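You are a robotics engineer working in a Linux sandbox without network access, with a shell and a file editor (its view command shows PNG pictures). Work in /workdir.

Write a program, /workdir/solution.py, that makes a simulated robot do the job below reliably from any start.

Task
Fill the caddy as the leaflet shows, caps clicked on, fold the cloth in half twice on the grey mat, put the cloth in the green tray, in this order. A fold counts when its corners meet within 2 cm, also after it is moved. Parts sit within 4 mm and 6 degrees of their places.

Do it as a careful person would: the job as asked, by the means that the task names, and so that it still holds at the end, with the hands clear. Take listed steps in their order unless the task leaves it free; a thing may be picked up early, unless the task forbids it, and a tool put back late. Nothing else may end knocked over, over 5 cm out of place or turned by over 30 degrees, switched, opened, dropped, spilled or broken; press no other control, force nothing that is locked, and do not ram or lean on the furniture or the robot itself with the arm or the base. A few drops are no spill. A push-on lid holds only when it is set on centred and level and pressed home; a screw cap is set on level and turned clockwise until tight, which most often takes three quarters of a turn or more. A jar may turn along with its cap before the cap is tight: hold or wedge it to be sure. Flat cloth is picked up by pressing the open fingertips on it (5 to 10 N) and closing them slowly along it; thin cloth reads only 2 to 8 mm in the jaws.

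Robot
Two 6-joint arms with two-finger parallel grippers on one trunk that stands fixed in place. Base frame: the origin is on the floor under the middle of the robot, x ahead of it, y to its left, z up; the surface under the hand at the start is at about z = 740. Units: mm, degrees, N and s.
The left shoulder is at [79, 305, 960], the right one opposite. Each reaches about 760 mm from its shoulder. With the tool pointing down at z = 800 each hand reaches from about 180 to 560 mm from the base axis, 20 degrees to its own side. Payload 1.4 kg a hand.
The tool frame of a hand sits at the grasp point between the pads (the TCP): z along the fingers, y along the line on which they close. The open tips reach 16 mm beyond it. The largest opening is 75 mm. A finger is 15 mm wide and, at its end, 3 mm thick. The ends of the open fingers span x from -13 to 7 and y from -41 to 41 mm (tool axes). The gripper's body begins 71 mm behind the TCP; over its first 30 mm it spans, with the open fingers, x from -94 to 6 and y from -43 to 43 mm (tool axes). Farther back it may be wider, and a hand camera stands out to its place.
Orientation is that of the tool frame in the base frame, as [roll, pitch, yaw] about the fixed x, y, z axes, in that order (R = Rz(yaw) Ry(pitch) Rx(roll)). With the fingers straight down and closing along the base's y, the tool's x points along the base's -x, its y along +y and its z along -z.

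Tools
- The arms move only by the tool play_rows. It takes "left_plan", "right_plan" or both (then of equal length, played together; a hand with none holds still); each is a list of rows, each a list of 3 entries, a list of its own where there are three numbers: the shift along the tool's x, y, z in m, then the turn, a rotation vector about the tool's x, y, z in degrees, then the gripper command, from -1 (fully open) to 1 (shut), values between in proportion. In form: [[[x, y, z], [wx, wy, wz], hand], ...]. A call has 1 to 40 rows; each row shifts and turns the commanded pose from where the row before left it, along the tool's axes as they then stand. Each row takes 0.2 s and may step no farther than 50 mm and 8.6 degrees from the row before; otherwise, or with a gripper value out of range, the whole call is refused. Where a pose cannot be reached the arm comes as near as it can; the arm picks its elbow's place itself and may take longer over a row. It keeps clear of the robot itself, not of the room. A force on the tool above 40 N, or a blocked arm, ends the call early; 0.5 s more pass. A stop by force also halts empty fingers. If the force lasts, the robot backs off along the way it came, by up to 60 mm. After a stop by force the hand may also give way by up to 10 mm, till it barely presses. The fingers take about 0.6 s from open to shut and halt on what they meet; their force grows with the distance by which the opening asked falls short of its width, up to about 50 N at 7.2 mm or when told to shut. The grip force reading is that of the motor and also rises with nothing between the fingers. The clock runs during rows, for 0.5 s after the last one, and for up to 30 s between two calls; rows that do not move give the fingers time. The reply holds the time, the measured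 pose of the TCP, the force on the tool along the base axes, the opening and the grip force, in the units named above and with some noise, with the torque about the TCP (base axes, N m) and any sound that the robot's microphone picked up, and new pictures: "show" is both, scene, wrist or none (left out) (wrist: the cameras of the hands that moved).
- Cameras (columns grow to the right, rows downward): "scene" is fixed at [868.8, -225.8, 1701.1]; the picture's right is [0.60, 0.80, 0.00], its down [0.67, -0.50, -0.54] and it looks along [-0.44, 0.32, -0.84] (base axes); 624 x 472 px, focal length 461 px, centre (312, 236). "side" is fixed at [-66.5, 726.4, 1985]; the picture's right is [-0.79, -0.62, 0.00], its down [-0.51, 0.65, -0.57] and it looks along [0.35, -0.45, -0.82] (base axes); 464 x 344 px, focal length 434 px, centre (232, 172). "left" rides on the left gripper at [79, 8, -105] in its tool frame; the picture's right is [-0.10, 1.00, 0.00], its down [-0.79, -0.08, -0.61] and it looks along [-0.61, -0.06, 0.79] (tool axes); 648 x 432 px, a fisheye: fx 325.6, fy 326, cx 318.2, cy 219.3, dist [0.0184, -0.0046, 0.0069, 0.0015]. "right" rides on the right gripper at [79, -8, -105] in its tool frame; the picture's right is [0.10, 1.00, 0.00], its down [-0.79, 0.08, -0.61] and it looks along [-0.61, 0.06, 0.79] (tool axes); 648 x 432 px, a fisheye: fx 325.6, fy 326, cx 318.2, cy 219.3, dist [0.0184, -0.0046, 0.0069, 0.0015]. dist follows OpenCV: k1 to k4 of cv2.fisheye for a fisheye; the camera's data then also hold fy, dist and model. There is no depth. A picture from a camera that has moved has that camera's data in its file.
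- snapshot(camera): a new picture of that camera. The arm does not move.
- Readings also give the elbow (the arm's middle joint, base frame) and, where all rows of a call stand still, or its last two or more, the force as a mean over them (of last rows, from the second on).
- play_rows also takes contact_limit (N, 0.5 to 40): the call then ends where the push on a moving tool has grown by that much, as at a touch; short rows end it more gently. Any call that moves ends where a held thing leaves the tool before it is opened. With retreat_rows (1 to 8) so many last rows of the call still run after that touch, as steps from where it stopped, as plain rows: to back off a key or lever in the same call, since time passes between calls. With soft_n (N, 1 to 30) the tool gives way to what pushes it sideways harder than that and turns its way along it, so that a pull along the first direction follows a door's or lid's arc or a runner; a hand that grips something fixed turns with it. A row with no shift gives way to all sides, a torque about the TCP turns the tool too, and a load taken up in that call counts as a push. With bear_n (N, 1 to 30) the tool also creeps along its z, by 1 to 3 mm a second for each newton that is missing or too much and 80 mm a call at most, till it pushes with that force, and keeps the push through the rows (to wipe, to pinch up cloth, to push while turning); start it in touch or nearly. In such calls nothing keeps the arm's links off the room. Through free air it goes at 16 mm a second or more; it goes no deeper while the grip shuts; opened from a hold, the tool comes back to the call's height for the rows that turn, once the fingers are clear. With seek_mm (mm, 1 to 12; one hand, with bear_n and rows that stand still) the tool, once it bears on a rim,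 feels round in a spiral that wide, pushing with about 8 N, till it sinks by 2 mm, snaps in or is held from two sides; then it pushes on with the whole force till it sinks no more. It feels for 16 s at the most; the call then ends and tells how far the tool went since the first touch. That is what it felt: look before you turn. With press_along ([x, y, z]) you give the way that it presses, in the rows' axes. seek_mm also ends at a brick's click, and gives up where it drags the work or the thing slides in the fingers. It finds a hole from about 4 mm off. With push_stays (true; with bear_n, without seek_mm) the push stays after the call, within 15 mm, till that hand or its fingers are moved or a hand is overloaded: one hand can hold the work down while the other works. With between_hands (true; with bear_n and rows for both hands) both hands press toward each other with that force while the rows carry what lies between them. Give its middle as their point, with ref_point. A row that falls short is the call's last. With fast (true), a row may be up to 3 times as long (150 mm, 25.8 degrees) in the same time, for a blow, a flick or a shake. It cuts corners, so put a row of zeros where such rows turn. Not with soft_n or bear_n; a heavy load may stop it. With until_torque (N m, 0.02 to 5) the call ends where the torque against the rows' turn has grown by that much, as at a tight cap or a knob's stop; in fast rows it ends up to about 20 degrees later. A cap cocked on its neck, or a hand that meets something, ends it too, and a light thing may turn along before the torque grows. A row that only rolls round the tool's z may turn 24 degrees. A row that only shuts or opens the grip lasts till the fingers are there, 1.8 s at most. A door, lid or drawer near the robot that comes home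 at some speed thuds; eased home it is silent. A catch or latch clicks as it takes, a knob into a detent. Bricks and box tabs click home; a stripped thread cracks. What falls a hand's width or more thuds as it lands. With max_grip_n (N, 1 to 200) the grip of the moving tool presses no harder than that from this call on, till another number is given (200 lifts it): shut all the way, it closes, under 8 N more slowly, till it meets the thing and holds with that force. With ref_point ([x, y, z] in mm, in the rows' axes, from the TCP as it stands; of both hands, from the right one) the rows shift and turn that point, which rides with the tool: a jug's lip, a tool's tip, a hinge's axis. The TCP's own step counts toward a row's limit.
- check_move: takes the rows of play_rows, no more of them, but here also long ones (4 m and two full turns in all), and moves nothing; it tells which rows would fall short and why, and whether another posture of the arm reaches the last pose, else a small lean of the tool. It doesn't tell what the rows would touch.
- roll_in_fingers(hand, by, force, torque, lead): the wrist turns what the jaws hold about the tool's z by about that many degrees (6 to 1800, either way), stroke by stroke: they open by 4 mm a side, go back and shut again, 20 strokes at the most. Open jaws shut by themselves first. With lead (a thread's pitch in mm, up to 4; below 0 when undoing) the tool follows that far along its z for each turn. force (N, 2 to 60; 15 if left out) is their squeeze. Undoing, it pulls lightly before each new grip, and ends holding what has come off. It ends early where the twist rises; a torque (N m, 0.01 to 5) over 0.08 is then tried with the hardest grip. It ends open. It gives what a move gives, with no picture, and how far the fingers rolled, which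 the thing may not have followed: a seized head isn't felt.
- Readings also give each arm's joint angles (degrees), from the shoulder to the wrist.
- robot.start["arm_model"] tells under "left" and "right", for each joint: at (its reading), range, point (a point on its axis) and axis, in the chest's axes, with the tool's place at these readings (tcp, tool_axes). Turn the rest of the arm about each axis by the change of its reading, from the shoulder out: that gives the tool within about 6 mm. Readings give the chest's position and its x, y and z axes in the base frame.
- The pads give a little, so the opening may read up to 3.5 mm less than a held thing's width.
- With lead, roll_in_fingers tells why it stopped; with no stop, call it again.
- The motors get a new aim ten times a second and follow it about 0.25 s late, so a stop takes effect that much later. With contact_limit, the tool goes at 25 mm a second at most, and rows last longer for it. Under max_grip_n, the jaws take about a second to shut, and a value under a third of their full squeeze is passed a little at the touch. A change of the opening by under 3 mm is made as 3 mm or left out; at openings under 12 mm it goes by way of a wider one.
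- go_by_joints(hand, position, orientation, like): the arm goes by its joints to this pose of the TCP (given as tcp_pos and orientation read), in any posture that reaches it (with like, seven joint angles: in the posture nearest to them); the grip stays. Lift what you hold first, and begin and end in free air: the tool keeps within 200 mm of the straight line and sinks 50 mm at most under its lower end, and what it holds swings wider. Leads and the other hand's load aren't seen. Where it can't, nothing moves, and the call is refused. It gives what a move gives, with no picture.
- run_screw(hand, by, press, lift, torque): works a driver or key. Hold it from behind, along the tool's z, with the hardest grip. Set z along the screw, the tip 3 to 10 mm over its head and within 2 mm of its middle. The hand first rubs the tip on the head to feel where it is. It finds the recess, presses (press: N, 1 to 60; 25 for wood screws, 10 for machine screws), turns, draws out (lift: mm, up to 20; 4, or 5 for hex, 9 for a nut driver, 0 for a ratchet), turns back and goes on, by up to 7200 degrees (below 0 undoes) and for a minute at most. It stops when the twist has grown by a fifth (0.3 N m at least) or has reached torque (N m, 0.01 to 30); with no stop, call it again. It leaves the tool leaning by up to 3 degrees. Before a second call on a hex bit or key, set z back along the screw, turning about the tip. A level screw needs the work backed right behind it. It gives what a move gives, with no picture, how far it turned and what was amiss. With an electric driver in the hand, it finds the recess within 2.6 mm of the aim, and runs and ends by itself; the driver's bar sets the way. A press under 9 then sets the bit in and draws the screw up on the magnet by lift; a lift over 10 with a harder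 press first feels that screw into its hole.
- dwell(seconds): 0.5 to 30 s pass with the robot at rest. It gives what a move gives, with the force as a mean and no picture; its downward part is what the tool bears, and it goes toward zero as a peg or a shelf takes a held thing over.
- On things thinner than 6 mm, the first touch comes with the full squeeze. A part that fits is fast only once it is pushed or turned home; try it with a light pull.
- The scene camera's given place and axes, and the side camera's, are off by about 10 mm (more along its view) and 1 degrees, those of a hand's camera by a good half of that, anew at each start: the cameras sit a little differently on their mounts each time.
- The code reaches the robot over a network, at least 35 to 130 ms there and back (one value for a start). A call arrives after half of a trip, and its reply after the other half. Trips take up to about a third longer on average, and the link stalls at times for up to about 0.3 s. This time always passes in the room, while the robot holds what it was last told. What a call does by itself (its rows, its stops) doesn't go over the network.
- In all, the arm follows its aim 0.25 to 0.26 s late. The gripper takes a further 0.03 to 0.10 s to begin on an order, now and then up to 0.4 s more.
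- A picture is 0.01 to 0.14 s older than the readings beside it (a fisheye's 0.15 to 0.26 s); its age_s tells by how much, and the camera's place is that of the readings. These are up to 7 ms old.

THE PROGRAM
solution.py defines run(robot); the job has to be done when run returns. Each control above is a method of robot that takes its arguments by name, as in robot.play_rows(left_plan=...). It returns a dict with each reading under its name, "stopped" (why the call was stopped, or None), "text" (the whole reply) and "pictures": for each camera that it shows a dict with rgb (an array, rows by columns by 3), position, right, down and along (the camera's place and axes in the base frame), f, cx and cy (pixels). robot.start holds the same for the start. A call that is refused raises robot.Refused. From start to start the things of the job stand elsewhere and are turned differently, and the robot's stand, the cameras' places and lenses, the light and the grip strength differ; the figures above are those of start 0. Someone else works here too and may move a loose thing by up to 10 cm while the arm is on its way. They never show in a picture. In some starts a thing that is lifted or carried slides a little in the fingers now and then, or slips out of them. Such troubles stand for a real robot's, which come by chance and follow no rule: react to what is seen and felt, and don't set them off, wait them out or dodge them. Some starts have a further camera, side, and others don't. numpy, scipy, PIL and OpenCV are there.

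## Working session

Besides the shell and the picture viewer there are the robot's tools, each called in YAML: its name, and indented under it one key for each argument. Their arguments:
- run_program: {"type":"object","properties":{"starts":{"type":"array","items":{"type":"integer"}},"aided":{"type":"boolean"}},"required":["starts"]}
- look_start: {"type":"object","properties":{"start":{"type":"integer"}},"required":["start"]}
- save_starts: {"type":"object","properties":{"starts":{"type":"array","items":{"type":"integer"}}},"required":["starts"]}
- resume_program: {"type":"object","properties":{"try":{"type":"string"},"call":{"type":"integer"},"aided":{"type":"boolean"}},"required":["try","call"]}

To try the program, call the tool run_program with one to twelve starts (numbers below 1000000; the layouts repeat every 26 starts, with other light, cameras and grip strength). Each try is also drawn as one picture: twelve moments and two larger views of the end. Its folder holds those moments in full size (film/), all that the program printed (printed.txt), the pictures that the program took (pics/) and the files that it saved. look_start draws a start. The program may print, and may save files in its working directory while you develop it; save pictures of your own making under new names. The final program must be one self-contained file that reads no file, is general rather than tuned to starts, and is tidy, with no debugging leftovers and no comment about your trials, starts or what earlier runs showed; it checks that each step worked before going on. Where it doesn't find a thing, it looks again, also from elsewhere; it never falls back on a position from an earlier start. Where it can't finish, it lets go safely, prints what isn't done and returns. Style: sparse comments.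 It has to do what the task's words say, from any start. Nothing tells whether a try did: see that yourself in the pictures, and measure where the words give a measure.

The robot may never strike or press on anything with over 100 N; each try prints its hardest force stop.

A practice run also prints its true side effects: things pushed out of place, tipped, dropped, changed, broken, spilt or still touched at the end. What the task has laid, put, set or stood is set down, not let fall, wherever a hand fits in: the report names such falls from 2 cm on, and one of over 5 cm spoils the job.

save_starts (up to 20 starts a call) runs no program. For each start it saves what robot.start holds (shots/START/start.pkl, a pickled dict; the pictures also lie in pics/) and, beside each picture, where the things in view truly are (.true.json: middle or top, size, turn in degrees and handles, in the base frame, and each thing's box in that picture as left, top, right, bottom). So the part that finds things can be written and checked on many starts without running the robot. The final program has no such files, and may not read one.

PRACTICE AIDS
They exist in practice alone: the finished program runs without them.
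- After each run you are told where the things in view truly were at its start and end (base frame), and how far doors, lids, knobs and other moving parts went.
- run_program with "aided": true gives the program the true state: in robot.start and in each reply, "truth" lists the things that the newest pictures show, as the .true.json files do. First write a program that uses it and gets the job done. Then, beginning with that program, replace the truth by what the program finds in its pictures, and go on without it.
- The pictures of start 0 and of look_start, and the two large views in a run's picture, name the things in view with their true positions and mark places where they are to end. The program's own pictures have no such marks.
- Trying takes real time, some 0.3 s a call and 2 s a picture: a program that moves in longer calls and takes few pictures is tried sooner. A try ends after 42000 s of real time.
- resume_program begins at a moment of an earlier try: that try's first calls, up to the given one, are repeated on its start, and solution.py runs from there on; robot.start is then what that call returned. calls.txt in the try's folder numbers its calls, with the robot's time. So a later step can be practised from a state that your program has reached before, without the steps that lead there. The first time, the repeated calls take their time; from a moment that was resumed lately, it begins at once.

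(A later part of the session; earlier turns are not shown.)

```bash
cd /workdir && for s in 3 14 10 18 4 13 12 8; do echo "$s $(grep -ao "deep': ([0-9]*" runs/155_start$s/out.txt | cut -c9-) $(sed -n '/FOLD_ONCE/,$p' runs/155_start$s/out.txt | grep -aE '^%|pinch|blue|pin ' | sed -E 's/ +/ /g;s/%//' | tr '\n' ';')"; done; ./uv.sh 155 FOLD_AGAIN | sed -E 's/combs.*deep//'; python3 - <<'E'
import glob,cv2,numpy as np
from mont import mont
ims=[];L=[]
for s in (18,4,13,12,8,3):
    for f in sorted(glob.glob(f'runs/155_start{s}/w_*'))[:6]:
        im=cv2.imread(f)[165:275,263:383];im=cv2.resize(im,(228,209),interpolation=cv2.INTER_CUBIC).astype(float);ims.append(np.uint8(np.clip(255*(im/170)**.9,0,255)));L.append(f'{s} '+f[-6:-4])
mont(ims,6,'tmp/a.png',1,L)
E
```

```text
3 27  pin [18. 3.] [27. 5.]; 33 18,1|27,0; 28 18,1|27,0; 23 18,1|23,0; 18 18,1|16,0; 13 12,1|12,0; 6 3,2|16,0; 2 1,2|17,0; pinch left tilt 9 z -0.4 2.2 -> 1.7 inner slid 1.0 opening 1.7; blue 1.00 21;
14 22  pin [13. 0.] [21. 4.]; 28 13,0|21,0; 24 14,0|21,-1; 20 13,0|20,-1; 17 14,0|15,0; 13 12,0|13,0; 6 4,1|9,-1; 0 2,0|14,0; pinch left tilt 8 z -0.6 1.8 -> 2.0 inner slid -0.3 opening 0.0;
10 22  pin [12. 2.] [22. 2.]; 28 12,2|22,1; 24 14,1|22,1; 21 14,2|22,1; 16 15,1|17,-0; 12 13,1|12,-0; 6 8,1|9,-0; 0 4,1|15,1; pinch left tilt 9 z -0.8 1.7 -> 1.6 inner slid -1.4 opening 0.0;
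18 35  pin [25. -3.] [35. 0.]; 41 25,3|35,-1; 34 26,4|35,-1; 27 25,5|27,-1; 20 20,10|19,-1; 13 13,14|10,-1; 6 2,16|3,0; 3 1,17|-1,0; pinch left tilt 13 z -0.3 2.4 -> 1.3 inner slid 4.0 opening 2.6; blue 0.00 21;
4 35  pin [25. 3.] [35. 7.]; 40 25,5|35,0; 33 26,4|32,0; 26 25,6|24,0; 19 18,8|18,0; 14 13,11|11,0; 7 5,14|3,0; 3 2,15|-0,0; pinch left tilt 11 z -1.3 1.3 -> 0.9 inner slid 2.3 opening 2.7; blue 0.00 21;
13 35  pin [24. 1.] [35. 3.]; 41 24,5|35,-0; 34 23,4|32,-0; 27 23,4|25,-0; 20 18,5|18,-0; 13 11,9|11,6; 6 1,10|4,7; 2 1,11|1,7; pinch left tilt 9 z -0.1 2.5 -> 1.6 inner slid 2.0 opening 2.4; blue 0.00 21;
12 35  pin [25. 2.] [36. 2.]; 41 25,4|36,-1; 34 26,6|36,-1; 27 24,3|26,-1; 20 20,4|19,-1; 11 11,9|10,6; 7 5,14|6,16; 2 0,15|2,16; pinch left tilt 9 z 0.3 2.9 -> 1.7 inner slid 4.1 opening 2.3; blue 0.00 21;
8 27  pin [18. -1.] [27. 3.]; 33 18,1|27,-0; 28 18,1|27,-0; 23 18,1|23,-0; 18 14,1|14,-0; 13 9,1|9,-0; 7 1,2|2,-0; 2 -2,3|-2,1; pinch left tilt 9 z 0.0 2.6 -> 2.1 inner slid 4.1 opening 2.2; blue 0.00 21;
3: (27,) F1 -5,-7|-9,0 STUCK the two left corners could not be pick
4: (35,) F1 -4,-9|-8,6 F2 3,3,6|-6,4,3|-13,-1,17 S21/16
8: (27,) F1 -4,-9|-6,1 F2 -13,-1,3|-3,-3,10|-28,10,6 S31/30
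10: (22,) F1 -7,-7|-11,4 STUCK the two left corners could not be pick
12: (35,) F1 -7,-8|-9,2 F2 8,5,1|-2,15,2|-4,1,6 S15/15
13: (35,) F1 -5,-8|0,6 F2 15,5,1|1,8,0|11,7,7 S16/16
14: (22,) F1 -3,-8|-10,2 STUCK the two left corners could not be pick
18: (35,) F1 -5,-9|-11,4 F2 1,-4,4|2,-1,3|-10,3,18 S21/13
```

View /workdir/tmp/a.png

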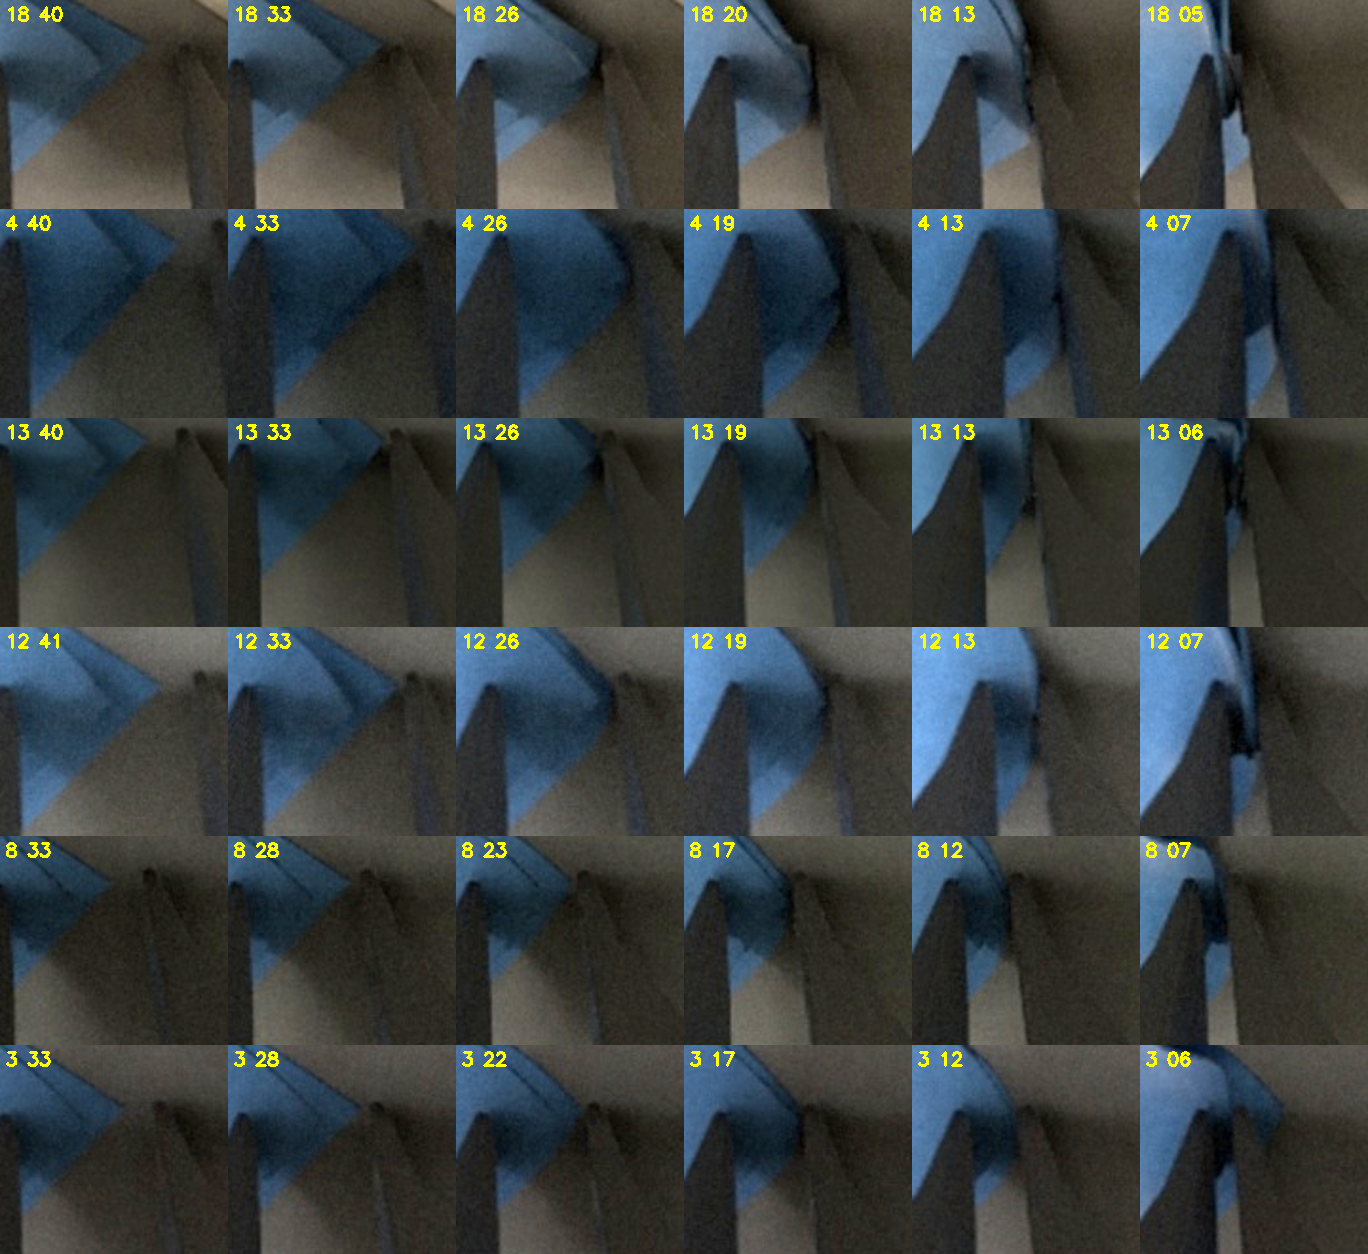

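```bash
cd /workdir && PYTHONPATH=. python3 - <<'E'
from ed import *
sub('dev/cdbg.py',"    while True:\n        try: os.mkdir","    if isinstance(V, dict): V = [v for S, v in V.items() if int(os.getcwd().split('start')[-1].split('_')[0]) in S] or [{}]\n    while True:\n        try: os.mkdir")
f='src/m_cloth.py'
block(f,"        persist(self.carry, poses(np.inf, -2, -2), 6, wide)","        for arm in hinges:\n            self.rise(arm)",'''        comb = K('comb', 1) if layers > 1 else -2
        persist(self.carry, poses(np.inf, comb, comb), 6, wide)
        for arm, (tool,) in poses(np.inf, comb).items():
            self.settle(arm, (tool * Pose(rears[arm])).p, rears[arm], 1.5, 1)
        self.rear('open', hinges)  # dev
        for short in K('combs', (12,)) if layers > 1 else K('comb1', (19, 12)):
            self.carry(poses(short, comb, comb, 1 - low), 5, free=False)
            self.play({arm: np.linspace(arm.order, self.bearing_on(arm, -K('iron', 1.5) * UP, rears[arm]), 4)[1:] for arm in hinges})
            self.rear('iron', hinges)  # dev
            self.carry(poses(short, 3, 3), 5, free=False)
''')
sub(f,''', and the rear one combs and presses them flat.

        Rubbing a tip back and forth on the soft pack bends its crease the other way, so that it stays down."""''',''', and the rear one combs and presses them flat."""''')
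sub(f,'''            if any(tip is None for tip in tips):
                return
''','''            if tips[1] is None:
                return
''')
sub(f,"cloth_corner([view], corner, *edges, corner[2], 60) for view in views]","cloth_corner([view], corner + 20 * out, *edges, corner[2], 70) for view in views]")
sub(f,"            slopes = [(tip - view.pose.p)","            tips[0] = corner + 60 * out if tips[0] is None else tips[0]\n            slopes = [(tip - view.pose.p)")
E
sed -n '/def unroll/,/def facings/p' src/m_cloth.py | tail -22
./var.sh none "{(18,4,3,22):dict(thick={2:3.6}),(44,30,14,0):dict(thick={2:5}),(70,56,13,12):dict(thick={2:4},press={2:(3,7)})}" dbg cdbg cgo
```

```text
            return {arm: [(tools[arm] * Pose(TIP - rears[arm])).shifted(max(norm(self.insets[arm]) - short, 0) * way + up * UP) for up in ups]
                    for arm, (_, way) in hinges.items()}

        persist(self.carry, {arm: [tool] for arm, tool in tools.items()}, free=False)
        for arm, tool in tools.items():
            persist(self.settle, arm, (tool * Pose(TIP)).p, TIP, 1.5, 2)
        self.tell('laid%.0f' % slant(tool)); self.rear('laid', hinges)  # dev
        comb = K('comb', 1) if layers > 1 else -2
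        persist(self.carry, poses(np.inf, comb, comb), 6, wide)
        for arm, (tool,) in poses(np.inf, comb).items():
            self.settle(arm, (tool * Pose(rears[arm])).p, rears[arm], 1.5, 1)
        self.rear('open', hinges)  # dev
        for short in K('combs', (12,)) if layers > 1 else K('comb1', (19, 12)):
            self.carry(poses(short, comb, comb, 1 - low), 5, free=False)
            self.play({arm: np.linspace(arm.order, self.bearing_on(arm, -K('iron', 1.5) * UP, rears[arm]), 4)[1:] for arm in hinges})
            self.rear('iron', hinges)  # dev
            self.carry(poses(short, 3, 3), 5, free=False)
        for arm in hinges:
            self.rise(arm)
        self.rear('up', hinges, layers > 1)  # dev

    def facings(self, arm, edge):
```

run_program:
  starts: [18,4,3,22,44,30,14,0,70,56,13,12]
  aided: true

```text
start 18: the program ran to its end; ended at 454 s after 198 calls; force stops 0; side effects: none; picture: runs/156_start18/film.png
truly, at the start (base frame, mm): marker caddy middle [691.0, 256.0, 763.0], turned 2.0 degrees; black marker middle [473.0, 397.0, 755.0], turned -90.0 degrees; blue marker middle [473.0, 485.0, 755.0], turned -90.0 degrees; red marker middle [473.0, 355.0, 755.0], turned -90.0 degrees; green marker middle [473.0, 441.0, 755.0], turned -90.0 degrees; board eraser middle [718.0, 420.0, 755.0], turned 51.0 degrees; board spray bottle middle [516.0, 222.0, 798.0], turned 91.0 degrees; black marker cap middle [392.0, 222.0, 750.0], turned -145.0 degrees; blue marker cap middle [440.0, 222.0, 750.0], turned -79.0 degrees; red marker cap middle [358.0, 466.0, 750.0], turned -42.0 degrees; green marker cap middle [533.0, 302.0, 750.0], turned -52.0 degrees; cloth middle [584.0, -5.0, 744.0], its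 own corners [[413.0, 127.0, 743.0], [450.0, -176.0, 743.0], [755.0, -132.0, 743.0], [720.0, 153.0, 743.0]], 99% lying open; grey mat top [584.0, -5.0, 742.0], turned -90.0 degrees; tray top [759.0, -339.0, 744.0], turned -96.0 degrees
truly, at the end (base frame, mm): marker caddy middle [691.0, 256.0, 763.0], turned 2.0 degrees; black marker middle [473.0, 397.0, 755.0], turned -90.0 degrees; blue marker middle [473.0, 485.0, 755.0], turned -90.0 degrees; red marker middle [473.0, 355.0, 755.0], turned -90.0 degrees; green marker middle [473.0, 441.0, 755.0], turned -90.0 degrees; board eraser middle [718.0, 420.0, 755.0], turned 51.0 degrees; board spray bottle middle [754.0, 237.0, 804.0], turned 87.0 degrees; black marker cap middle [392.0, 222.0, 750.0], turned -145.0 degrees; blue marker cap middle [440.0, 222.0, 750.0], turned -79.0 degrees; red marker cap middle [358.0, 466.0, 750.0], turned -42.0 degrees; green marker cap middle [533.0, 302.0, 750.0], turned -52.0 degrees; cloth middle [733.0, -346.0, 749.0], its own corners [[793.0, -429.0, 760.0], [791.0, -428.0, 757.0], [794.0, -423.0, 753.0], [792.0, -425.0, 761.0]], 26% lying open; grey mat top [584.0, -5.0, 742.0], turned -90.0 degrees; tray top [734.0, -338.0, 744.0], turned -97.0 degrees
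calls 198 real 675

start 4: the program ran to its end; ended at 527 s after 244 calls; force stops 0; side effects: none; picture: runs/156_start4/film.png
truly, at the start (base frame, mm): marker caddy middle [601.0, 348.0, 763.0], turned 131.0 degrees; black marker middle [373.0, 447.0, 755.0], turned -90.0 degrees; blue marker middle [373.0, 535.0, 755.0], turned -90.0 degrees; red marker middle [373.0, 405.0, 755.0], turned -90.0 degrees; green marker middle [373.0, 491.0, 755.0], turned -90.0 degrees; board eraser middle [580.0, 525.0, 755.0], turned 60.0 degrees; board spray bottle middle [388.0, 284.0, 798.0], turned -156.0 degrees; black marker cap middle [320.0, 331.0, 750.0], turned -85.0 degrees; blue marker cap middle [431.0, 357.0, 750.0], turned -128.0 degrees; red marker cap middle [476.0, 251.0, 751.0], turned 85.0 degrees; green marker cap middle [487.0, 554.0, 750.0], turned 136.0 degrees; cloth middle [511.0, 55.0, 744.0], its own corners [[341.0, 189.0, 743.0], [376.0, -115.0, 743.0], [681.0, -74.0, 743.0], [648.0, 213.0, 743.0]], 99% lying open; grey mat top [484.0, 45.0, 742.0], turned -90.0 degrees; tray top [662.0, -274.0, 744.0], turned -88.0 degrees
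truly, at the end (base frame, mm): marker caddy middle [601.0, 348.0, 763.0], turned 131.0 degrees; black marker middle [373.0, 447.0, 755.0], turned -90.0 degrees; blue marker middle [373.0, 535.0, 755.0], turned -90.0 degrees; red marker middle [373.0, 405.0, 755.0], turned -90.0 degrees; green marker middle [373.0, 491.0, 755.0], turned -90.0 degrees; board eraser middle [580.0, 525.0, 755.0], turned 60.0 degrees; board spray bottle middle [574.0, 407.0, 804.0], turned -100.0 degrees; black marker cap middle [320.0, 331.0, 750.0], turned -85.0 degrees; blue marker cap middle [431.0, 357.0, 750.0], turned -128.0 degrees; red marker cap middle [476.0, 251.0, 751.0], turned 85.0 degrees; green marker cap middle [487.0, 554.0, 750.0], turned 136.0 degrees; cloth middle [654.0, -295.0, 748.0], its own corners [[735.0, -362.0, 749.0], [735.0, -360.0, 748.0], [735.0, -347.0, 745.0], [735.0, -348.0, 749.0]], 27% lying open; grey mat top [484.0, 45.0, 742.0], turned -90.0 degrees; tray top [651.0, -278.0, 744.0], turned -90.0 degrees
calls 244 real 755

start 3: the program ran to its end; ended at 377 s after 159 calls; force stops 0; side effects: none; picture: runs/156_start3/film.png
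truly, at the start (base frame, mm): marker caddy middle [557.0, 248.0, 763.0], turned -171.0 degrees; black marker middle [373.0, 397.0, 755.0], turned -90.0 degrees; blue marker middle [373.0, 485.0, 755.0], turned -90.0 degrees; red marker middle [373.0, 355.0, 755.0], turned -90.0 degrees; green marker middle [373.0, 441.0, 755.0], turned -90.0 degrees; board eraser middle [669.0, 444.0, 755.0], turned 115.0 degrees; board spray bottle middle [512.0, 400.0, 798.0], turned -144.0 degrees; black marker cap middle [531.0, 483.0, 750.0], turned 92.0 degrees; blue marker cap middle [363.0, 272.0, 750.0], turned -70.0 degrees; red marker cap middle [464.0, 522.0, 750.0], turned -166.0 degrees; green marker cap middle [273.0, 469.0, 750.0], turned 80.0 degrees; cloth middle [473.0, -29.0, 744.0], its own corners [[293.0, 92.0, 743.0], [351.0, -208.0, 743.0], [652.0, -145.0, 743.0], [598.0, 139.0, 743.0]], 99% lying open; grey mat top [484.0, -5.0, 742.0], turned -90.0 degrees; tray top [680.0, -327.0, 744.0], turned -90.0 degrees
truly, at the end (base frame, mm): marker caddy middle [557.0, 248.0, 763.0], turned -171.0 degrees; black marker middle [373.0, 397.0, 755.0], turned -90.0 degrees; blue marker middle [373.0, 485.0, 755.0], turned -90.0 degrees; red marker middle [373.0, 355.0, 755.0], turned -90.0 degrees; green marker middle [373.0, 441.0, 755.0], turned -90.0 degrees; board eraser middle [669.0, 444.0, 755.0], turned 115.0 degrees; board spray bottle middle [512.0, 400.0, 798.0], turned -144.0 degrees; black marker cap middle [531.0, 483.0, 750.0], turned 92.0 degrees; blue marker cap middle [363.0, 272.0, 750.0], turned -70.0 degrees; red marker cap middle [464.0, 522.0, 750.0], turned -166.0 degrees; green marker cap middle [273.0, 469.0, 750.0], turned 80.0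 degrees; cloth middle [679.0, -344.0, 749.0], its own corners [[757.0, -412.0, 747.0], [751.0, -417.0, 748.0], [749.0, -413.0, 745.0], [752.0, -407.0, 761.0]], 27% lying open; grey mat top [484.0, -5.0, 742.0], turned -90.0 degrees; tray top [670.0, -334.0, 744.0], turned -91.0 degrees
calls 159 real 570

start 22: the program ran to its end; ended at 393 s after 170 calls; force stops 0; side effects: none; picture: runs/156_start22/film.png
truly, at the start (base frame, mm): marker caddy middle [589.0, 200.0, 763.0], turned -90.0 degrees; black marker middle [423.0, 297.0, 755.0], turned -90.0 degrees; blue marker middle [423.0, 385.0, 755.0], turned -90.0 degrees; red marker middle [423.0, 255.0, 755.0], turned -90.0 degrees; green marker middle [423.0, 341.0, 755.0], turned -90.0 degrees; board eraser middle [595.0, 369.0, 755.0], turned -155.0 degrees; board spray bottle middle [480.0, 180.0, 798.0], turned -35.0 degrees; black marker cap middle [350.0, 95.0, 750.0], turned 29.0 degrees; blue marker cap middle [322.0, 309.0, 750.0], turned 0.0 degrees; red marker cap middle [674.0, 239.0, 750.0], turned 13.0 degrees; green marker cap middle [475.0, 123.0, 750.0], turned -176.0 degrees; cloth middle [582.0, -85.0, 744.0], its own corners [[408.0, 44.0, 743.0], [451.0, -259.0, 743.0], [755.0, -209.0, 741.0], [715.0, 77.0, 743.0]], 99% lying open; grey mat top [534.0, -105.0, 742.0], turned -90.0 degrees; tray top [609.0, -443.0, 744.0], turned -91.0 degrees
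truly, at the end (base frame, mm): marker caddy middle [589.0, 200.0, 763.0], turned -90.0 degrees; black marker middle [423.0, 297.0, 755.0], turned -90.0 degrees; blue marker middle [423.0, 385.0, 755.0], turned -90.0 degrees; red marker middle [423.0, 255.0, 755.0], turned -90.0 degrees; green marker middle [423.0, 341.0, 755.0], turned -90.0 degrees; board eraser middle [595.0, 369.0, 755.0], turned -155.0 degrees; board spray bottle middle [480.0, 180.0, 798.0], turned -35.0 degrees; black marker cap middle [350.0, 95.0, 750.0], turned 29.0 degrees; blue marker cap middle [322.0, 309.0, 750.0], turned 0.0 degrees; red marker cap middle [674.0, 239.0, 750.0], turned 13.0 degrees; green marker cap middle [475.0, 123.0, 750.0], turned -176.0 degrees; cloth middle [617.0, -462.0, 750.0], its own corners [[671.0, -541.0, 745.0], [686.0, -527.0, 746.0], [690.0, -515.0, 748.0], [698.0, -523.0, 749.0]], 26% lying open; grey mat top [534.0, -105.0, 742.0], turned -90.0 degrees; tray top [609.0, -443.0, 744.0], turned -91.0 degrees
calls 170 real 648

start 44: the program ran to its end; ended at 742 s after 353 calls; force stops 0; side effects: none; picture: runs/156_start44/film.png
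truly, at the start (base frame, mm): marker caddy middle [691.0, 256.0, 763.0], turned 2.0 degrees; black marker middle [473.0, 397.0, 755.0], turned -90.0 degrees; blue marker middle [473.0, 485.0, 755.0], turned -90.0 degrees; red marker middle [473.0, 355.0, 755.0], turned -90.0 degrees; green marker middle [473.0, 441.0, 755.0], turned -90.0 degrees; board eraser middle [718.0, 420.0, 755.0], turned 51.0 degrees; board spray bottle middle [516.0, 222.0, 798.0], turned 91.0 degrees; black marker cap middle [392.0, 222.0, 750.0], turned -145.0 degrees; blue marker cap middle [440.0, 222.0, 750.0], turned -79.0 degrees; red marker cap middle [358.0, 466.0, 750.0], turned -42.0 degrees; green marker cap middle [533.0, 302.0, 750.0], turned -52.0 degrees; cloth middle [584.0, -5.0, 744.0], its own corners [[413.0, 127.0, 743.0], [450.0, -176.0, 743.0], [755.0, -132.0, 743.0], [720.0, 153.0, 743.0]], 99% lying open; grey mat top [584.0, -5.0, 742.0], turned -90.0 degrees; tray top [759.0, -339.0, 744.0], turned -96.0 degrees
truly, at the end (base frame, mm): marker caddy middle [691.0, 256.0, 763.0], turned 2.0 degrees; black marker middle [473.0, 397.0, 755.0], turned -90.0 degrees; blue marker middle [473.0, 485.0, 755.0], turned -90.0 degrees; red marker middle [473.0, 355.0, 755.0], turned -90.0 degrees; green marker middle [473.0, 441.0, 755.0], turned -90.0 degrees; board eraser middle [718.0, 420.0, 755.0], turned 51.0 degrees; board spray bottle middle [752.0, 237.0, 804.0], turned 91.0 degrees; black marker cap middle [392.0, 222.0, 750.0], turned -145.0 degrees; blue marker cap middle [440.0, 222.0, 750.0], turned -79.0 degrees; red marker cap middle [358.0, 466.0, 750.0], turned -42.0 degrees; green marker cap middle [533.0, 302.0, 750.0], turned -52.0 degrees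; cloth middle [749.0, -355.0, 749.0], its own corners [[795.0, -445.0, 745.0], [809.0, -423.0, 747.0], [794.0, -428.0, 745.0], [818.0, -419.0, 764.0]], 28% lying open; grey mat top [584.0, -5.0, 742.0], turned -90.0 degrees; tray top [732.0, -339.0, 744.0], turned -97.0 degrees
calls 353 real 944

start 30: the program ran to its end; ended at 296 s after 146 calls; force stops 0; side effects: none; picture: runs/156_start30/film.png
truly, at the start (base frame, mm): marker caddy middle [601.0, 348.0, 763.0], turned 131.0 degrees; black marker middle [373.0, 447.0, 755.0], turned -90.0 degrees; blue marker middle [373.0, 535.0, 755.0], turned -90.0 degrees; red marker middle [373.0, 405.0, 755.0], turned -90.0 degrees; green marker middle [373.0, 491.0, 755.0], turned -90.0 degrees; board eraser middle [580.0, 525.0, 755.0], turned 60.0 degrees; board spray bottle middle [388.0, 284.0, 798.0], turned -156.0 degrees; black marker cap middle [320.0, 331.0, 750.0], turned -85.0 degrees; blue marker cap middle [431.0, 357.0, 750.0], turned -128.0 degrees; red marker cap middle [476.0, 251.0, 751.0], turned 85.0 degrees; green marker cap middle [487.0, 554.0, 750.0], turned 136.0 degrees; cloth middle [511.0, 55.0, 744.0], its own corners [[341.0, 189.0, 743.0], [376.0, -115.0, 743.0], [681.0, -74.0, 743.0], [648.0, 213.0, 743.0]], 99% lying open; grey mat top [484.0, 45.0, 742.0], turned -90.0 degrees; tray top [662.0, -274.0, 744.0], turned -88.0 degrees
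truly, at the end (base frame, mm): marker caddy middle [601.0, 348.0, 763.0], turned 131.0 degrees; black marker middle [373.0, 447.0, 755.0], turned -90.0 degrees; blue marker middle [373.0, 535.0, 755.0], turned -90.0 degrees; red marker middle [373.0, 405.0, 755.0], turned -90.0 degrees; green marker middle [373.0, 491.0, 755.0], turned -90.0 degrees; board eraser middle [580.0, 525.0, 755.0], turned 60.0 degrees; board spray bottle middle [574.0, 407.0, 804.0], turned -121.0 degrees; black marker cap middle [320.0, 331.0, 750.0], turned -85.0 degrees; blue marker cap middle [431.0, 357.0, 750.0], turned -128.0 degrees; red marker cap middle [476.0, 251.0, 751.0], turned 85.0 degrees; green marker cap middle [487.0, 554.0, 750.0], turned 136.0 degrees; cloth middle [409.0, 56.0, 744.0], its own corners [[480.0, 201.0, 745.0], [474.0, -92.0, 753.0], [478.0, -97.0, 743.0], [474.0, 199.0, 743.0]], 52% lying open; grey mat top [484.0, 45.0, 742.0], turned -90.0 degrees; tray top [662.0, -274.0, 744.0], turned -88.0 degrees; leaflet middle [869.0, 255.0, 873.0], turned -96.0 degrees
calls 146 real 479

start 14: the program ran to its end; ended at 389 s after 167 calls; force stops 0; side effects: none; picture: runs/156_start14/film.png
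truly, at the start (base frame, mm): marker caddy middle [522.0, 297.0, 763.0], turned -86.0 degrees; black marker middle [373.0, 347.0, 755.0], turned -90.0 degrees; blue marker middle [373.0, 435.0, 755.0], turned -90.0 degrees; red marker middle [373.0, 305.0, 755.0], turned -90.0 degrees; green marker middle [373.0, 391.0, 755.0], turned -90.0 degrees; board eraser middle [652.0, 215.0, 755.0], turned -85.0 degrees; board spray bottle middle [535.0, 440.0, 798.0], turned 80.0 degrees; black marker cap middle [367.0, 246.0, 750.0], turned -37.0 degrees; blue marker cap middle [290.0, 194.0, 750.0], turned 41.0 degrees; red marker cap middle [377.0, 160.0, 750.0], turned 153.0 degrees; green marker cap middle [428.0, 218.0, 750.0], turned -153.0 degrees; cloth middle [520.0, -78.0, 744.0], its own corners [[362.0, 70.0, 743.0], [370.0, -235.0, 743.0], [678.0, -221.0, 743.0], [671.0, 67.0, 743.0]], 99% lying open; grey mat top [484.0, -55.0, 742.0], turned -90.0 degrees; tray top [715.0, -398.0, 744.0], turned -92.0 degrees
truly, at the end (base frame, mm): marker caddy middle [522.0, 297.0, 763.0], turned -86.0 degrees; black marker middle [373.0, 347.0, 755.0], turned -90.0 degrees; blue marker middle [373.0, 435.0, 755.0], turned -90.0 degrees; red marker middle [373.0, 305.0, 755.0], turned -90.0 degrees; green marker middle [373.0, 391.0, 755.0], turned -90.0 degrees; board eraser middle [652.0, 215.0, 755.0], turned -85.0 degrees; board spray bottle middle [535.0, 440.0, 798.0], turned 80.0 degrees; black marker cap middle [367.0, 246.0, 750.0], turned -37.0 degrees; blue marker cap middle [290.0, 194.0, 750.0], turned 41.0 degrees; red marker cap middle [377.0, 160.0, 750.0], turned 153.0 degrees; green marker cap middle [428.0, 218.0, 750.0], turned -153.0 degrees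; cloth middle [698.0, -407.0, 748.0], its own corners [[769.0, -479.0, 750.0], [768.0, -480.0, 749.0], [771.0, -479.0, 745.0], [768.0, -479.0, 752.0]], 26% lying open; grey mat top [484.0, -55.0, 742.0], turned -90.0 degrees; tray top [691.0, -395.0, 744.0], turned -92.0 degrees
calls 167 real 573

start 0: the program ran to its end; ended at 448 s after 201 calls; force stops 0; side effects: none; picture: runs/156_start0/film.png
truly, at the start (base frame, mm): marker caddy middle [598.0, 318.0, 764.0], turned 62.0 degrees; black marker middle [373.0, 447.0, 755.0], turned -90.0 degrees; blue marker middle [373.0, 535.0, 755.0], turned -90.0 degrees; red marker middle [373.0, 405.0, 755.0], turned -90.0 degrees; green marker middle [373.0, 491.0, 755.0], turned -90.0 degrees; board eraser middle [590.0, 507.0, 755.0], turned 161.0 degrees; board spray bottle middle [312.0, 299.0, 798.0], turned 27.0 degrees; black marker cap middle [473.0, 379.0, 750.0], turned 96.0 degrees; blue marker cap middle [448.0, 322.0, 750.0], turned 25.0 degrees; red marker cap middle [458.0, 271.0, 750.0], turned -10.0 degrees; green marker cap middle [359.0, 366.0, 750.0], turned -173.0 degrees; cloth middle [445.0, 37.0, 744.0], its own corners [[273.0, 169.0, 741.0], [312.0, -134.0, 743.0], [617.0, -90.0, 743.0], [580.0, 196.0, 743.0]], 99% lying open; grey mat top [484.0, 45.0, 742.0], turned -90.0 degrees; tray top [589.0, -276.0, 744.0], turned -92.0 degrees
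truly, at the end (base frame, mm): marker caddy middle [598.0, 318.0, 764.0], turned 62.0 degrees; black marker middle [373.0, 447.0, 755.0], turned -90.0 degrees; blue marker middle [373.0, 535.0, 755.0], turned -90.0 degrees; red marker middle [373.0, 405.0, 755.0], turned -90.0 degrees; green marker middle [373.0, 491.0, 755.0], turned -90.0 degrees; board eraser middle [590.0, 507.0, 755.0], turned 161.0 degrees; board spray bottle middle [643.0, 362.0, 805.0], turned -68.0 degrees; black marker cap middle [473.0, 379.0, 750.0], turned 96.0 degrees; blue marker cap middle [448.0, 322.0, 750.0], turned 25.0 degrees; red marker cap middle [458.0, 271.0, 750.0], turned -10.0 degrees; green marker cap middle [359.0, 366.0, 750.0], turned -173.0 degrees; cloth middle [589.0, -294.0, 748.0], its own corners [[664.0, -363.0, 750.0], [664.0, -366.0, 747.0], [661.0, -360.0, 745.0], [664.0, -362.0, 753.0]], 26% lying open; grey mat top [484.0, 45.0, 742.0], turned -90.0 degrees; tray top [578.0, -281.0, 744.0], turned -94.0 degrees
calls 201 real 643

start 70: the program ran to its end; ended at 624 s after 297 calls; force stops 0; side effects: none; picture: runs/156_start70/film.png
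truly, at the start (base frame, mm): marker caddy middle [691.0, 256.0, 763.0], turned 2.0 degrees; black marker middle [473.0, 397.0, 755.0], turned -90.0 degrees; blue marker middle [473.0, 485.0, 755.0], turned -90.0 degrees; red marker middle [473.0, 355.0, 755.0], turned -90.0 degrees; green marker middle [473.0, 441.0, 755.0], turned -90.0 degrees; board eraser middle [718.0, 420.0, 755.0], turned 51.0 degrees; board spray bottle middle [516.0, 222.0, 798.0], turned 91.0 degrees; black marker cap middle [392.0, 222.0, 750.0], turned -145.0 degrees; blue marker cap middle [440.0, 222.0, 750.0], turned -79.0 degrees; red marker cap middle [358.0, 466.0, 750.0], turned -42.0 degrees; green marker cap middle [533.0, 302.0, 750.0], turned -52.0 degrees; cloth middle [584.0, -5.0, 744.0], its own corners [[413.0, 127.0, 743.0], [450.0, -176.0, 743.0], [755.0, -132.0, 743.0], [720.0, 153.0, 743.0]], 99% lying open; grey mat top [584.0, -5.0, 742.0], turned -90.0 degrees; tray top [759.0, -339.0, 744.0], turned -96.0 degrees
truly, at the end (base frame, mm): marker caddy middle [691.0, 256.0, 763.0], turned 2.0 degrees; black marker middle [473.0, 397.0, 755.0], turned -90.0 degrees; blue marker middle [473.0, 485.0, 755.0], turned -90.0 degrees; red marker middle [473.0, 355.0, 755.0], turned -90.0 degrees; green marker middle [473.0, 441.0, 755.0], turned -90.0 degrees; board eraser middle [718.0, 420.0, 755.0], turned 51.0 degrees; board spray bottle middle [752.0, 237.0, 804.0], turned 83.0 degrees; black marker cap middle [392.0, 222.0, 750.0], turned -145.0 degrees; blue marker cap middle [440.0, 222.0, 750.0], turned -79.0 degrees; red marker cap middle [358.0, 466.0, 750.0], turned -42.0 degrees; green marker cap middle [533.0, 302.0, 750.0], turned -52.0 degrees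; cloth middle [685.0, -313.0, 757.0], its own corners [[790.0, -439.0, 745.0], [704.0, -181.0, 743.0], [679.0, -159.0, 743.0], [780.0, -428.0, 759.0]], 35% lying open; grey mat top [584.0, -5.0, 742.0], turned -90.0 degrees; tray top [730.0, -337.0, 744.0], turned -97.0 degrees; green tray middle [730.0, -337.0, 755.0], turned -97.0 degrees; blue charging module middle [659.0, -490.0, 762.0], turned -87.0 degrees
calls 297 real 855

start 56: the program ran to its end; ended at 411 s after 198 calls; force stops 0; side effects: none; picture: runs/156_start56/film.png
truly, at the start (base frame, mm): marker caddy middle [601.0, 348.0, 763.0], turned 131.0 degrees; black marker middle [373.0, 447.0, 755.0], turned -90.0 degrees; blue marker middle [373.0, 535.0, 755.0], turned -90.0 degrees; red marker middle [373.0, 405.0, 755.0], turned -90.0 degrees; green marker middle [373.0, 491.0, 755.0], turned -90.0 degrees; board eraser middle [580.0, 525.0, 755.0], turned 60.0 degrees; board spray bottle middle [388.0, 284.0, 798.0], turned -156.0 degrees; black marker cap middle [320.0, 331.0, 750.0], turned -85.0 degrees; blue marker cap middle [431.0, 357.0, 750.0], turned -128.0 degrees; red marker cap middle [476.0, 251.0, 751.0], turned 85.0 degrees; green marker cap middle [487.0, 554.0, 750.0], turned 136.0 degrees; cloth middle [511.0, 55.0, 744.0], its own corners [[341.0, 189.0, 743.0], [376.0, -115.0, 743.0], [681.0, -74.0, 743.0], [648.0, 213.0, 743.0]], 99% lying open; grey mat top [484.0, 45.0, 742.0], turned -90.0 degrees; tray top [662.0, -274.0, 744.0], turned -88.0 degrees
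truly, at the end (base frame, mm): marker caddy middle [601.0, 348.0, 763.0], turned 131.0 degrees; black marker middle [373.0, 447.0, 755.0], turned -90.0 degrees; blue marker middle [373.0, 535.0, 755.0], turned -90.0 degrees; red marker middle [373.0, 405.0, 755.0], turned -90.0 degrees; green marker middle [373.0, 491.0, 755.0], turned -90.0 degrees; board eraser middle [580.0, 525.0, 755.0], turned 60.0 degrees; board spray bottle middle [577.0, 409.0, 804.0], turned 126.0 degrees; black marker cap middle [320.0, 331.0, 750.0], turned -85.0 degrees; blue marker cap middle [431.0, 357.0, 750.0], turned -128.0 degrees; red marker cap middle [476.0, 251.0, 751.0], turned 85.0 degrees; green marker cap middle [487.0, 554.0, 750.0], turned 136.0 degrees; cloth middle [408.0, 51.0, 744.0], its own corners [[470.0, 195.0, 758.0], [473.0, -99.0, 753.0], [479.0, -102.0, 743.0], [468.0, 194.0, 754.0]], 51% lying open; grey mat top [484.0, 45.0, 742.0], turned -90.0 degrees; tray top [662.0, -274.0, 744.0], turned -88.0 degrees; leaflet middle [869.0, 255.0, 873.0], turned -96.0 degrees
calls 198 real 494

start 13: the program ran to its end; ended at 516 s after 241 calls; force stops 0; side effects: none; picture: runs/156_start13/film.png
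truly, at the start (base frame, mm): marker caddy middle [539.0, 350.0, 763.0], turned -90.0 degrees; black marker middle [373.0, 447.0, 755.0], turned -90.0 degrees; blue marker middle [373.0, 535.0, 755.0], turned -90.0 degrees; red marker middle [373.0, 405.0, 755.0], turned -90.0 degrees; green marker middle [373.0, 491.0, 755.0], turned -90.0 degrees; board eraser middle [590.0, 506.0, 755.0], turned 178.0 degrees; board spray bottle middle [324.0, 269.0, 798.0], turned -22.0 degrees; black marker cap middle [297.0, 352.0, 750.0], turned -135.0 degrees; blue marker cap middle [408.0, 255.0, 750.0], turned 131.0 degrees; red marker cap middle [680.0, 458.0, 750.0], turned -103.0 degrees; green marker cap middle [641.0, 355.0, 750.0], turned -53.0 degrees; cloth middle [471.0, 13.0, 744.0], its own corners [[302.0, 149.0, 743.0], [333.0, -155.0, 743.0], [639.0, -118.0, 743.0], [610.0, 169.0, 743.0]], 99% lying open; grey mat top [484.0, 45.0, 742.0], turned -90.0 degrees; tray top [588.0, -255.0, 744.0], turned -91.0 degrees
truly, at the end (base frame, mm): marker caddy middle [539.0, 350.0, 763.0], turned -90.0 degrees; black marker middle [373.0, 447.0, 755.0], turned -90.0 degrees; blue marker middle [373.0, 535.0, 755.0], turned -90.0 degrees; red marker middle [373.0, 405.0, 755.0], turned -90.0 degrees; green marker middle [373.0, 491.0, 755.0], turned -90.0 degrees; board eraser middle [590.0, 506.0, 755.0], turned 178.0 degrees; board spray bottle middle [518.0, 290.0, 804.0], turned -74.0 degrees; black marker cap middle [297.0, 352.0, 750.0], turned -135.0 degrees; blue marker cap middle [408.0, 255.0, 750.0], turned 131.0 degrees; red marker cap middle [680.0, 458.0, 750.0], turned -103.0 degrees; green marker cap middle [641.0, 355.0, 750.0], turned -53.0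 degrees; cloth middle [567.0, -276.0, 761.0], its own corners [[669.0, -352.0, 745.0], [648.0, -345.0, 745.0], [475.0, -144.0, 773.0], [677.0, -334.0, 761.0]], 28% lying open; grey mat top [484.0, 45.0, 742.0], turned -90.0 degrees; tray top [586.0, -260.0, 744.0], turned -93.0 degrees
calls 241 real 799

start 12: the program ran to its end; ended at 554 s after 249 calls; force stops 0; side effects: none; picture: runs/156_start12/film.png
truly, at the start (base frame, mm): marker caddy middle [571.0, 362.0, 763.0], turned -6.0 degrees; black marker middle [423.0, 497.0, 755.0], turned -90.0 degrees; blue marker middle [423.0, 585.0, 755.0], turned -90.0 degrees; red marker middle [423.0, 455.0, 755.0], turned -90.0 degrees; green marker middle [423.0, 541.0, 755.0], turned -90.0 degrees; board eraser middle [563.0, 501.0, 755.0], turned -7.0 degrees; board spray bottle middle [325.0, 233.0, 798.0], turned 72.0 degrees; black marker cap middle [327.0, 352.0, 750.0], turned 163.0 degrees; blue marker cap middle [429.0, 307.0, 750.0], turned -158.0 degrees; red marker cap middle [325.0, 452.0, 750.0], turned -124.0 degrees; green marker cap middle [723.0, 469.0, 750.0], turned -174.0 degrees; cloth middle [534.0, 95.0, 744.0], its own corners [[363.0, 227.0, 743.0], [400.0, -76.0, 743.0], [705.0, -32.0, 743.0], [670.0, 253.0, 743.0]], 99% lying open; grey mat top [534.0, 95.0, 742.0], turned -90.0 degrees; tray top [695.0, -223.0, 744.0], turned -107.0 degrees
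truly, at the end (base frame, mm): marker caddy middle [571.0, 362.0, 763.0], turned -6.0 degrees; black marker middle [423.0, 497.0, 755.0], turned -90.0 degrees; blue marker middle [423.0, 585.0, 755.0], turned -90.0 degrees; red marker middle [423.0, 455.0, 755.0], turned -90.0 degrees; green marker middle [423.0, 541.0, 755.0], turned -90.0 degrees; board eraser middle [563.0, 501.0, 755.0], turned -7.0 degrees; board spray bottle middle [628.0, 335.0, 804.0], turned 22.0 degrees; black marker cap middle [327.0, 352.0, 750.0], turned 163.0 degrees; blue marker cap middle [429.0, 307.0, 750.0], turned -158.0 degrees; red marker cap middle [325.0, 452.0, 750.0], turned -124.0 degrees; green marker cap middle [723.0, 469.0, 750.0], turned -174.0 degrees; cloth middle [668.0, -245.0, 747.0], its own corners [[717.0, -334.0, 756.0], [719.0, -333.0, 755.0], [721.0, -331.0, 745.0], [720.0, -328.0, 756.0]], 27% lying open; grey mat top [534.0, 95.0, 742.0], turned -90.0 degrees; tray top [669.0, -227.0, 744.0], turned -107.0 degrees
calls 249 real 782
```

```bash
cd /workdir; ls; wc -l src/*; cat var.sh; cat uv.sh
```

```text
at.sh
build.py
cad.py
cal5.py
camlib.py
cm.sh
cs.sh
ctl.py
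ctl2.py
ctl3.py
cv.sh
cx.py
cy.sh
cz.sh
det.sh
dev
ds.py
e1.py
ed.py
exp1.py
exp2.py
exp3.py
f1.py
f2.py
f2.sh
f3.sh
fit1.py
fit2.py
layouts.py
lg.sh
lib.py
mk.py
mock.py
mont.py
np.sh
off.py
ortho.py
pics
reach.sh
rr.py
rs.sh
runs
sfm.py
shots
show.py
sm.sh
solution.py
src
start0
t1.py
t10.py
t11.py
t12.py
t13.py
t14.py
t15.py
t16.py
t17.py
t2.py
t20.py
t21.py
t22.py
t23.py
t24.py
t25.py
t26.py
t27.py
t28.py
t3.py
t30.py
t31.py
t32.py
t33.py
t34.py
t4.py
t40.py
t41.py
t42.py
t43.py
t44.py
t5.py
t6.py
t60.py
t61.py
t62.py
t63.py
t64.py
t65.py
t66.py
t67.py
t7.py
t70.py
t71.py
t72.py
t73.py
t74.py
t75.py
t76.py
t77.py
t78.py
t79.py
t8.py
t80.py
t81.py
t82.py
t9.py
tmp
tp.py
tp2.py
tp3.py
tp4.py
tp5.py
tp6.py
tr.py
tt.py
tw.sh
tz.py
uv.sh
var.sh
zo.sh
zr.sh
   116 src/a_kin.py
   109 src/b_shapes.py
   130 src/c_arm.py
   178 src/d_view.py
   155 src/e_calib.py
   238 src/f_things.py
   146 src/g_motion.py
   105 src/h_survey.py
   193 src/i_plan.py
   326 src/j_hands.py
   145 src/k_caddy.py
   223 src/l_pinch.py
   360 src/m_cloth.py
    39 src/n_run.py
  2463 total
#!/bin/bash
# var.sh FROM 'variants' builds...
echo "$1" > tmp/from; echo "$2" > tmp/variants; rm -rf tmp/lock; mkdir tmp/lock; shift 2; python3 build.py "$@"
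#!/bin/bash
# uv.sh RUN [tags] : (u,v,z) of c0|c1|c3 against c2
python3 - "$@" <<'PY'
import sys,glob,re,numpy as np
tags=sys.argv[2:] or ['FOLD_AGAIN','STOW']
for d in sorted(glob.glob(f'runs/{sys.argv[1]}_start*'),key=lambda d:int(d.split('start')[1].split('_')[0])):
    out=d.split('start')[1]+':'
    for l in open(d+'/out.txt',errors='ignore').read().split('\n'):
        l=re.sub(r' +',' ',l).strip();w=l.split(' ')[0]
        if w=='VARIANT' and '{}' not in l: out+=' '+re.sub(r"[' :{}]|steps.*?\],?",'',l[8:])
        if w=='FOLD_ONCE': out+=' F1 '+'|'.join(re.sub(' ','',p).rsplit(',',1)[0] for p in l.split('|')[1:3])
        if any(w.startswith(t) for t in tags) and 'SPREAD' in l:
            P=[np.array(p.split(','),float) for p in l.split('|')[1:4]];m=re.search(r'SPREAD (\d+) xy (\d+) top (\S+)',l)
            out+=' %s '%{'FOLD_AGAIN':'F2'}.get(w,w)+'|'.join('%d,%d,%d'%(round((p[0]-p[1])*.707),round((p[0]+p[1])*.707),p[2]) for p in P)+' S%s/%s'%(m[1],m[2])
        if w in('STUCK','Traceback') and not l[-1].isdigit(): out+=' '+l[:44]
    print(out)
PY
```

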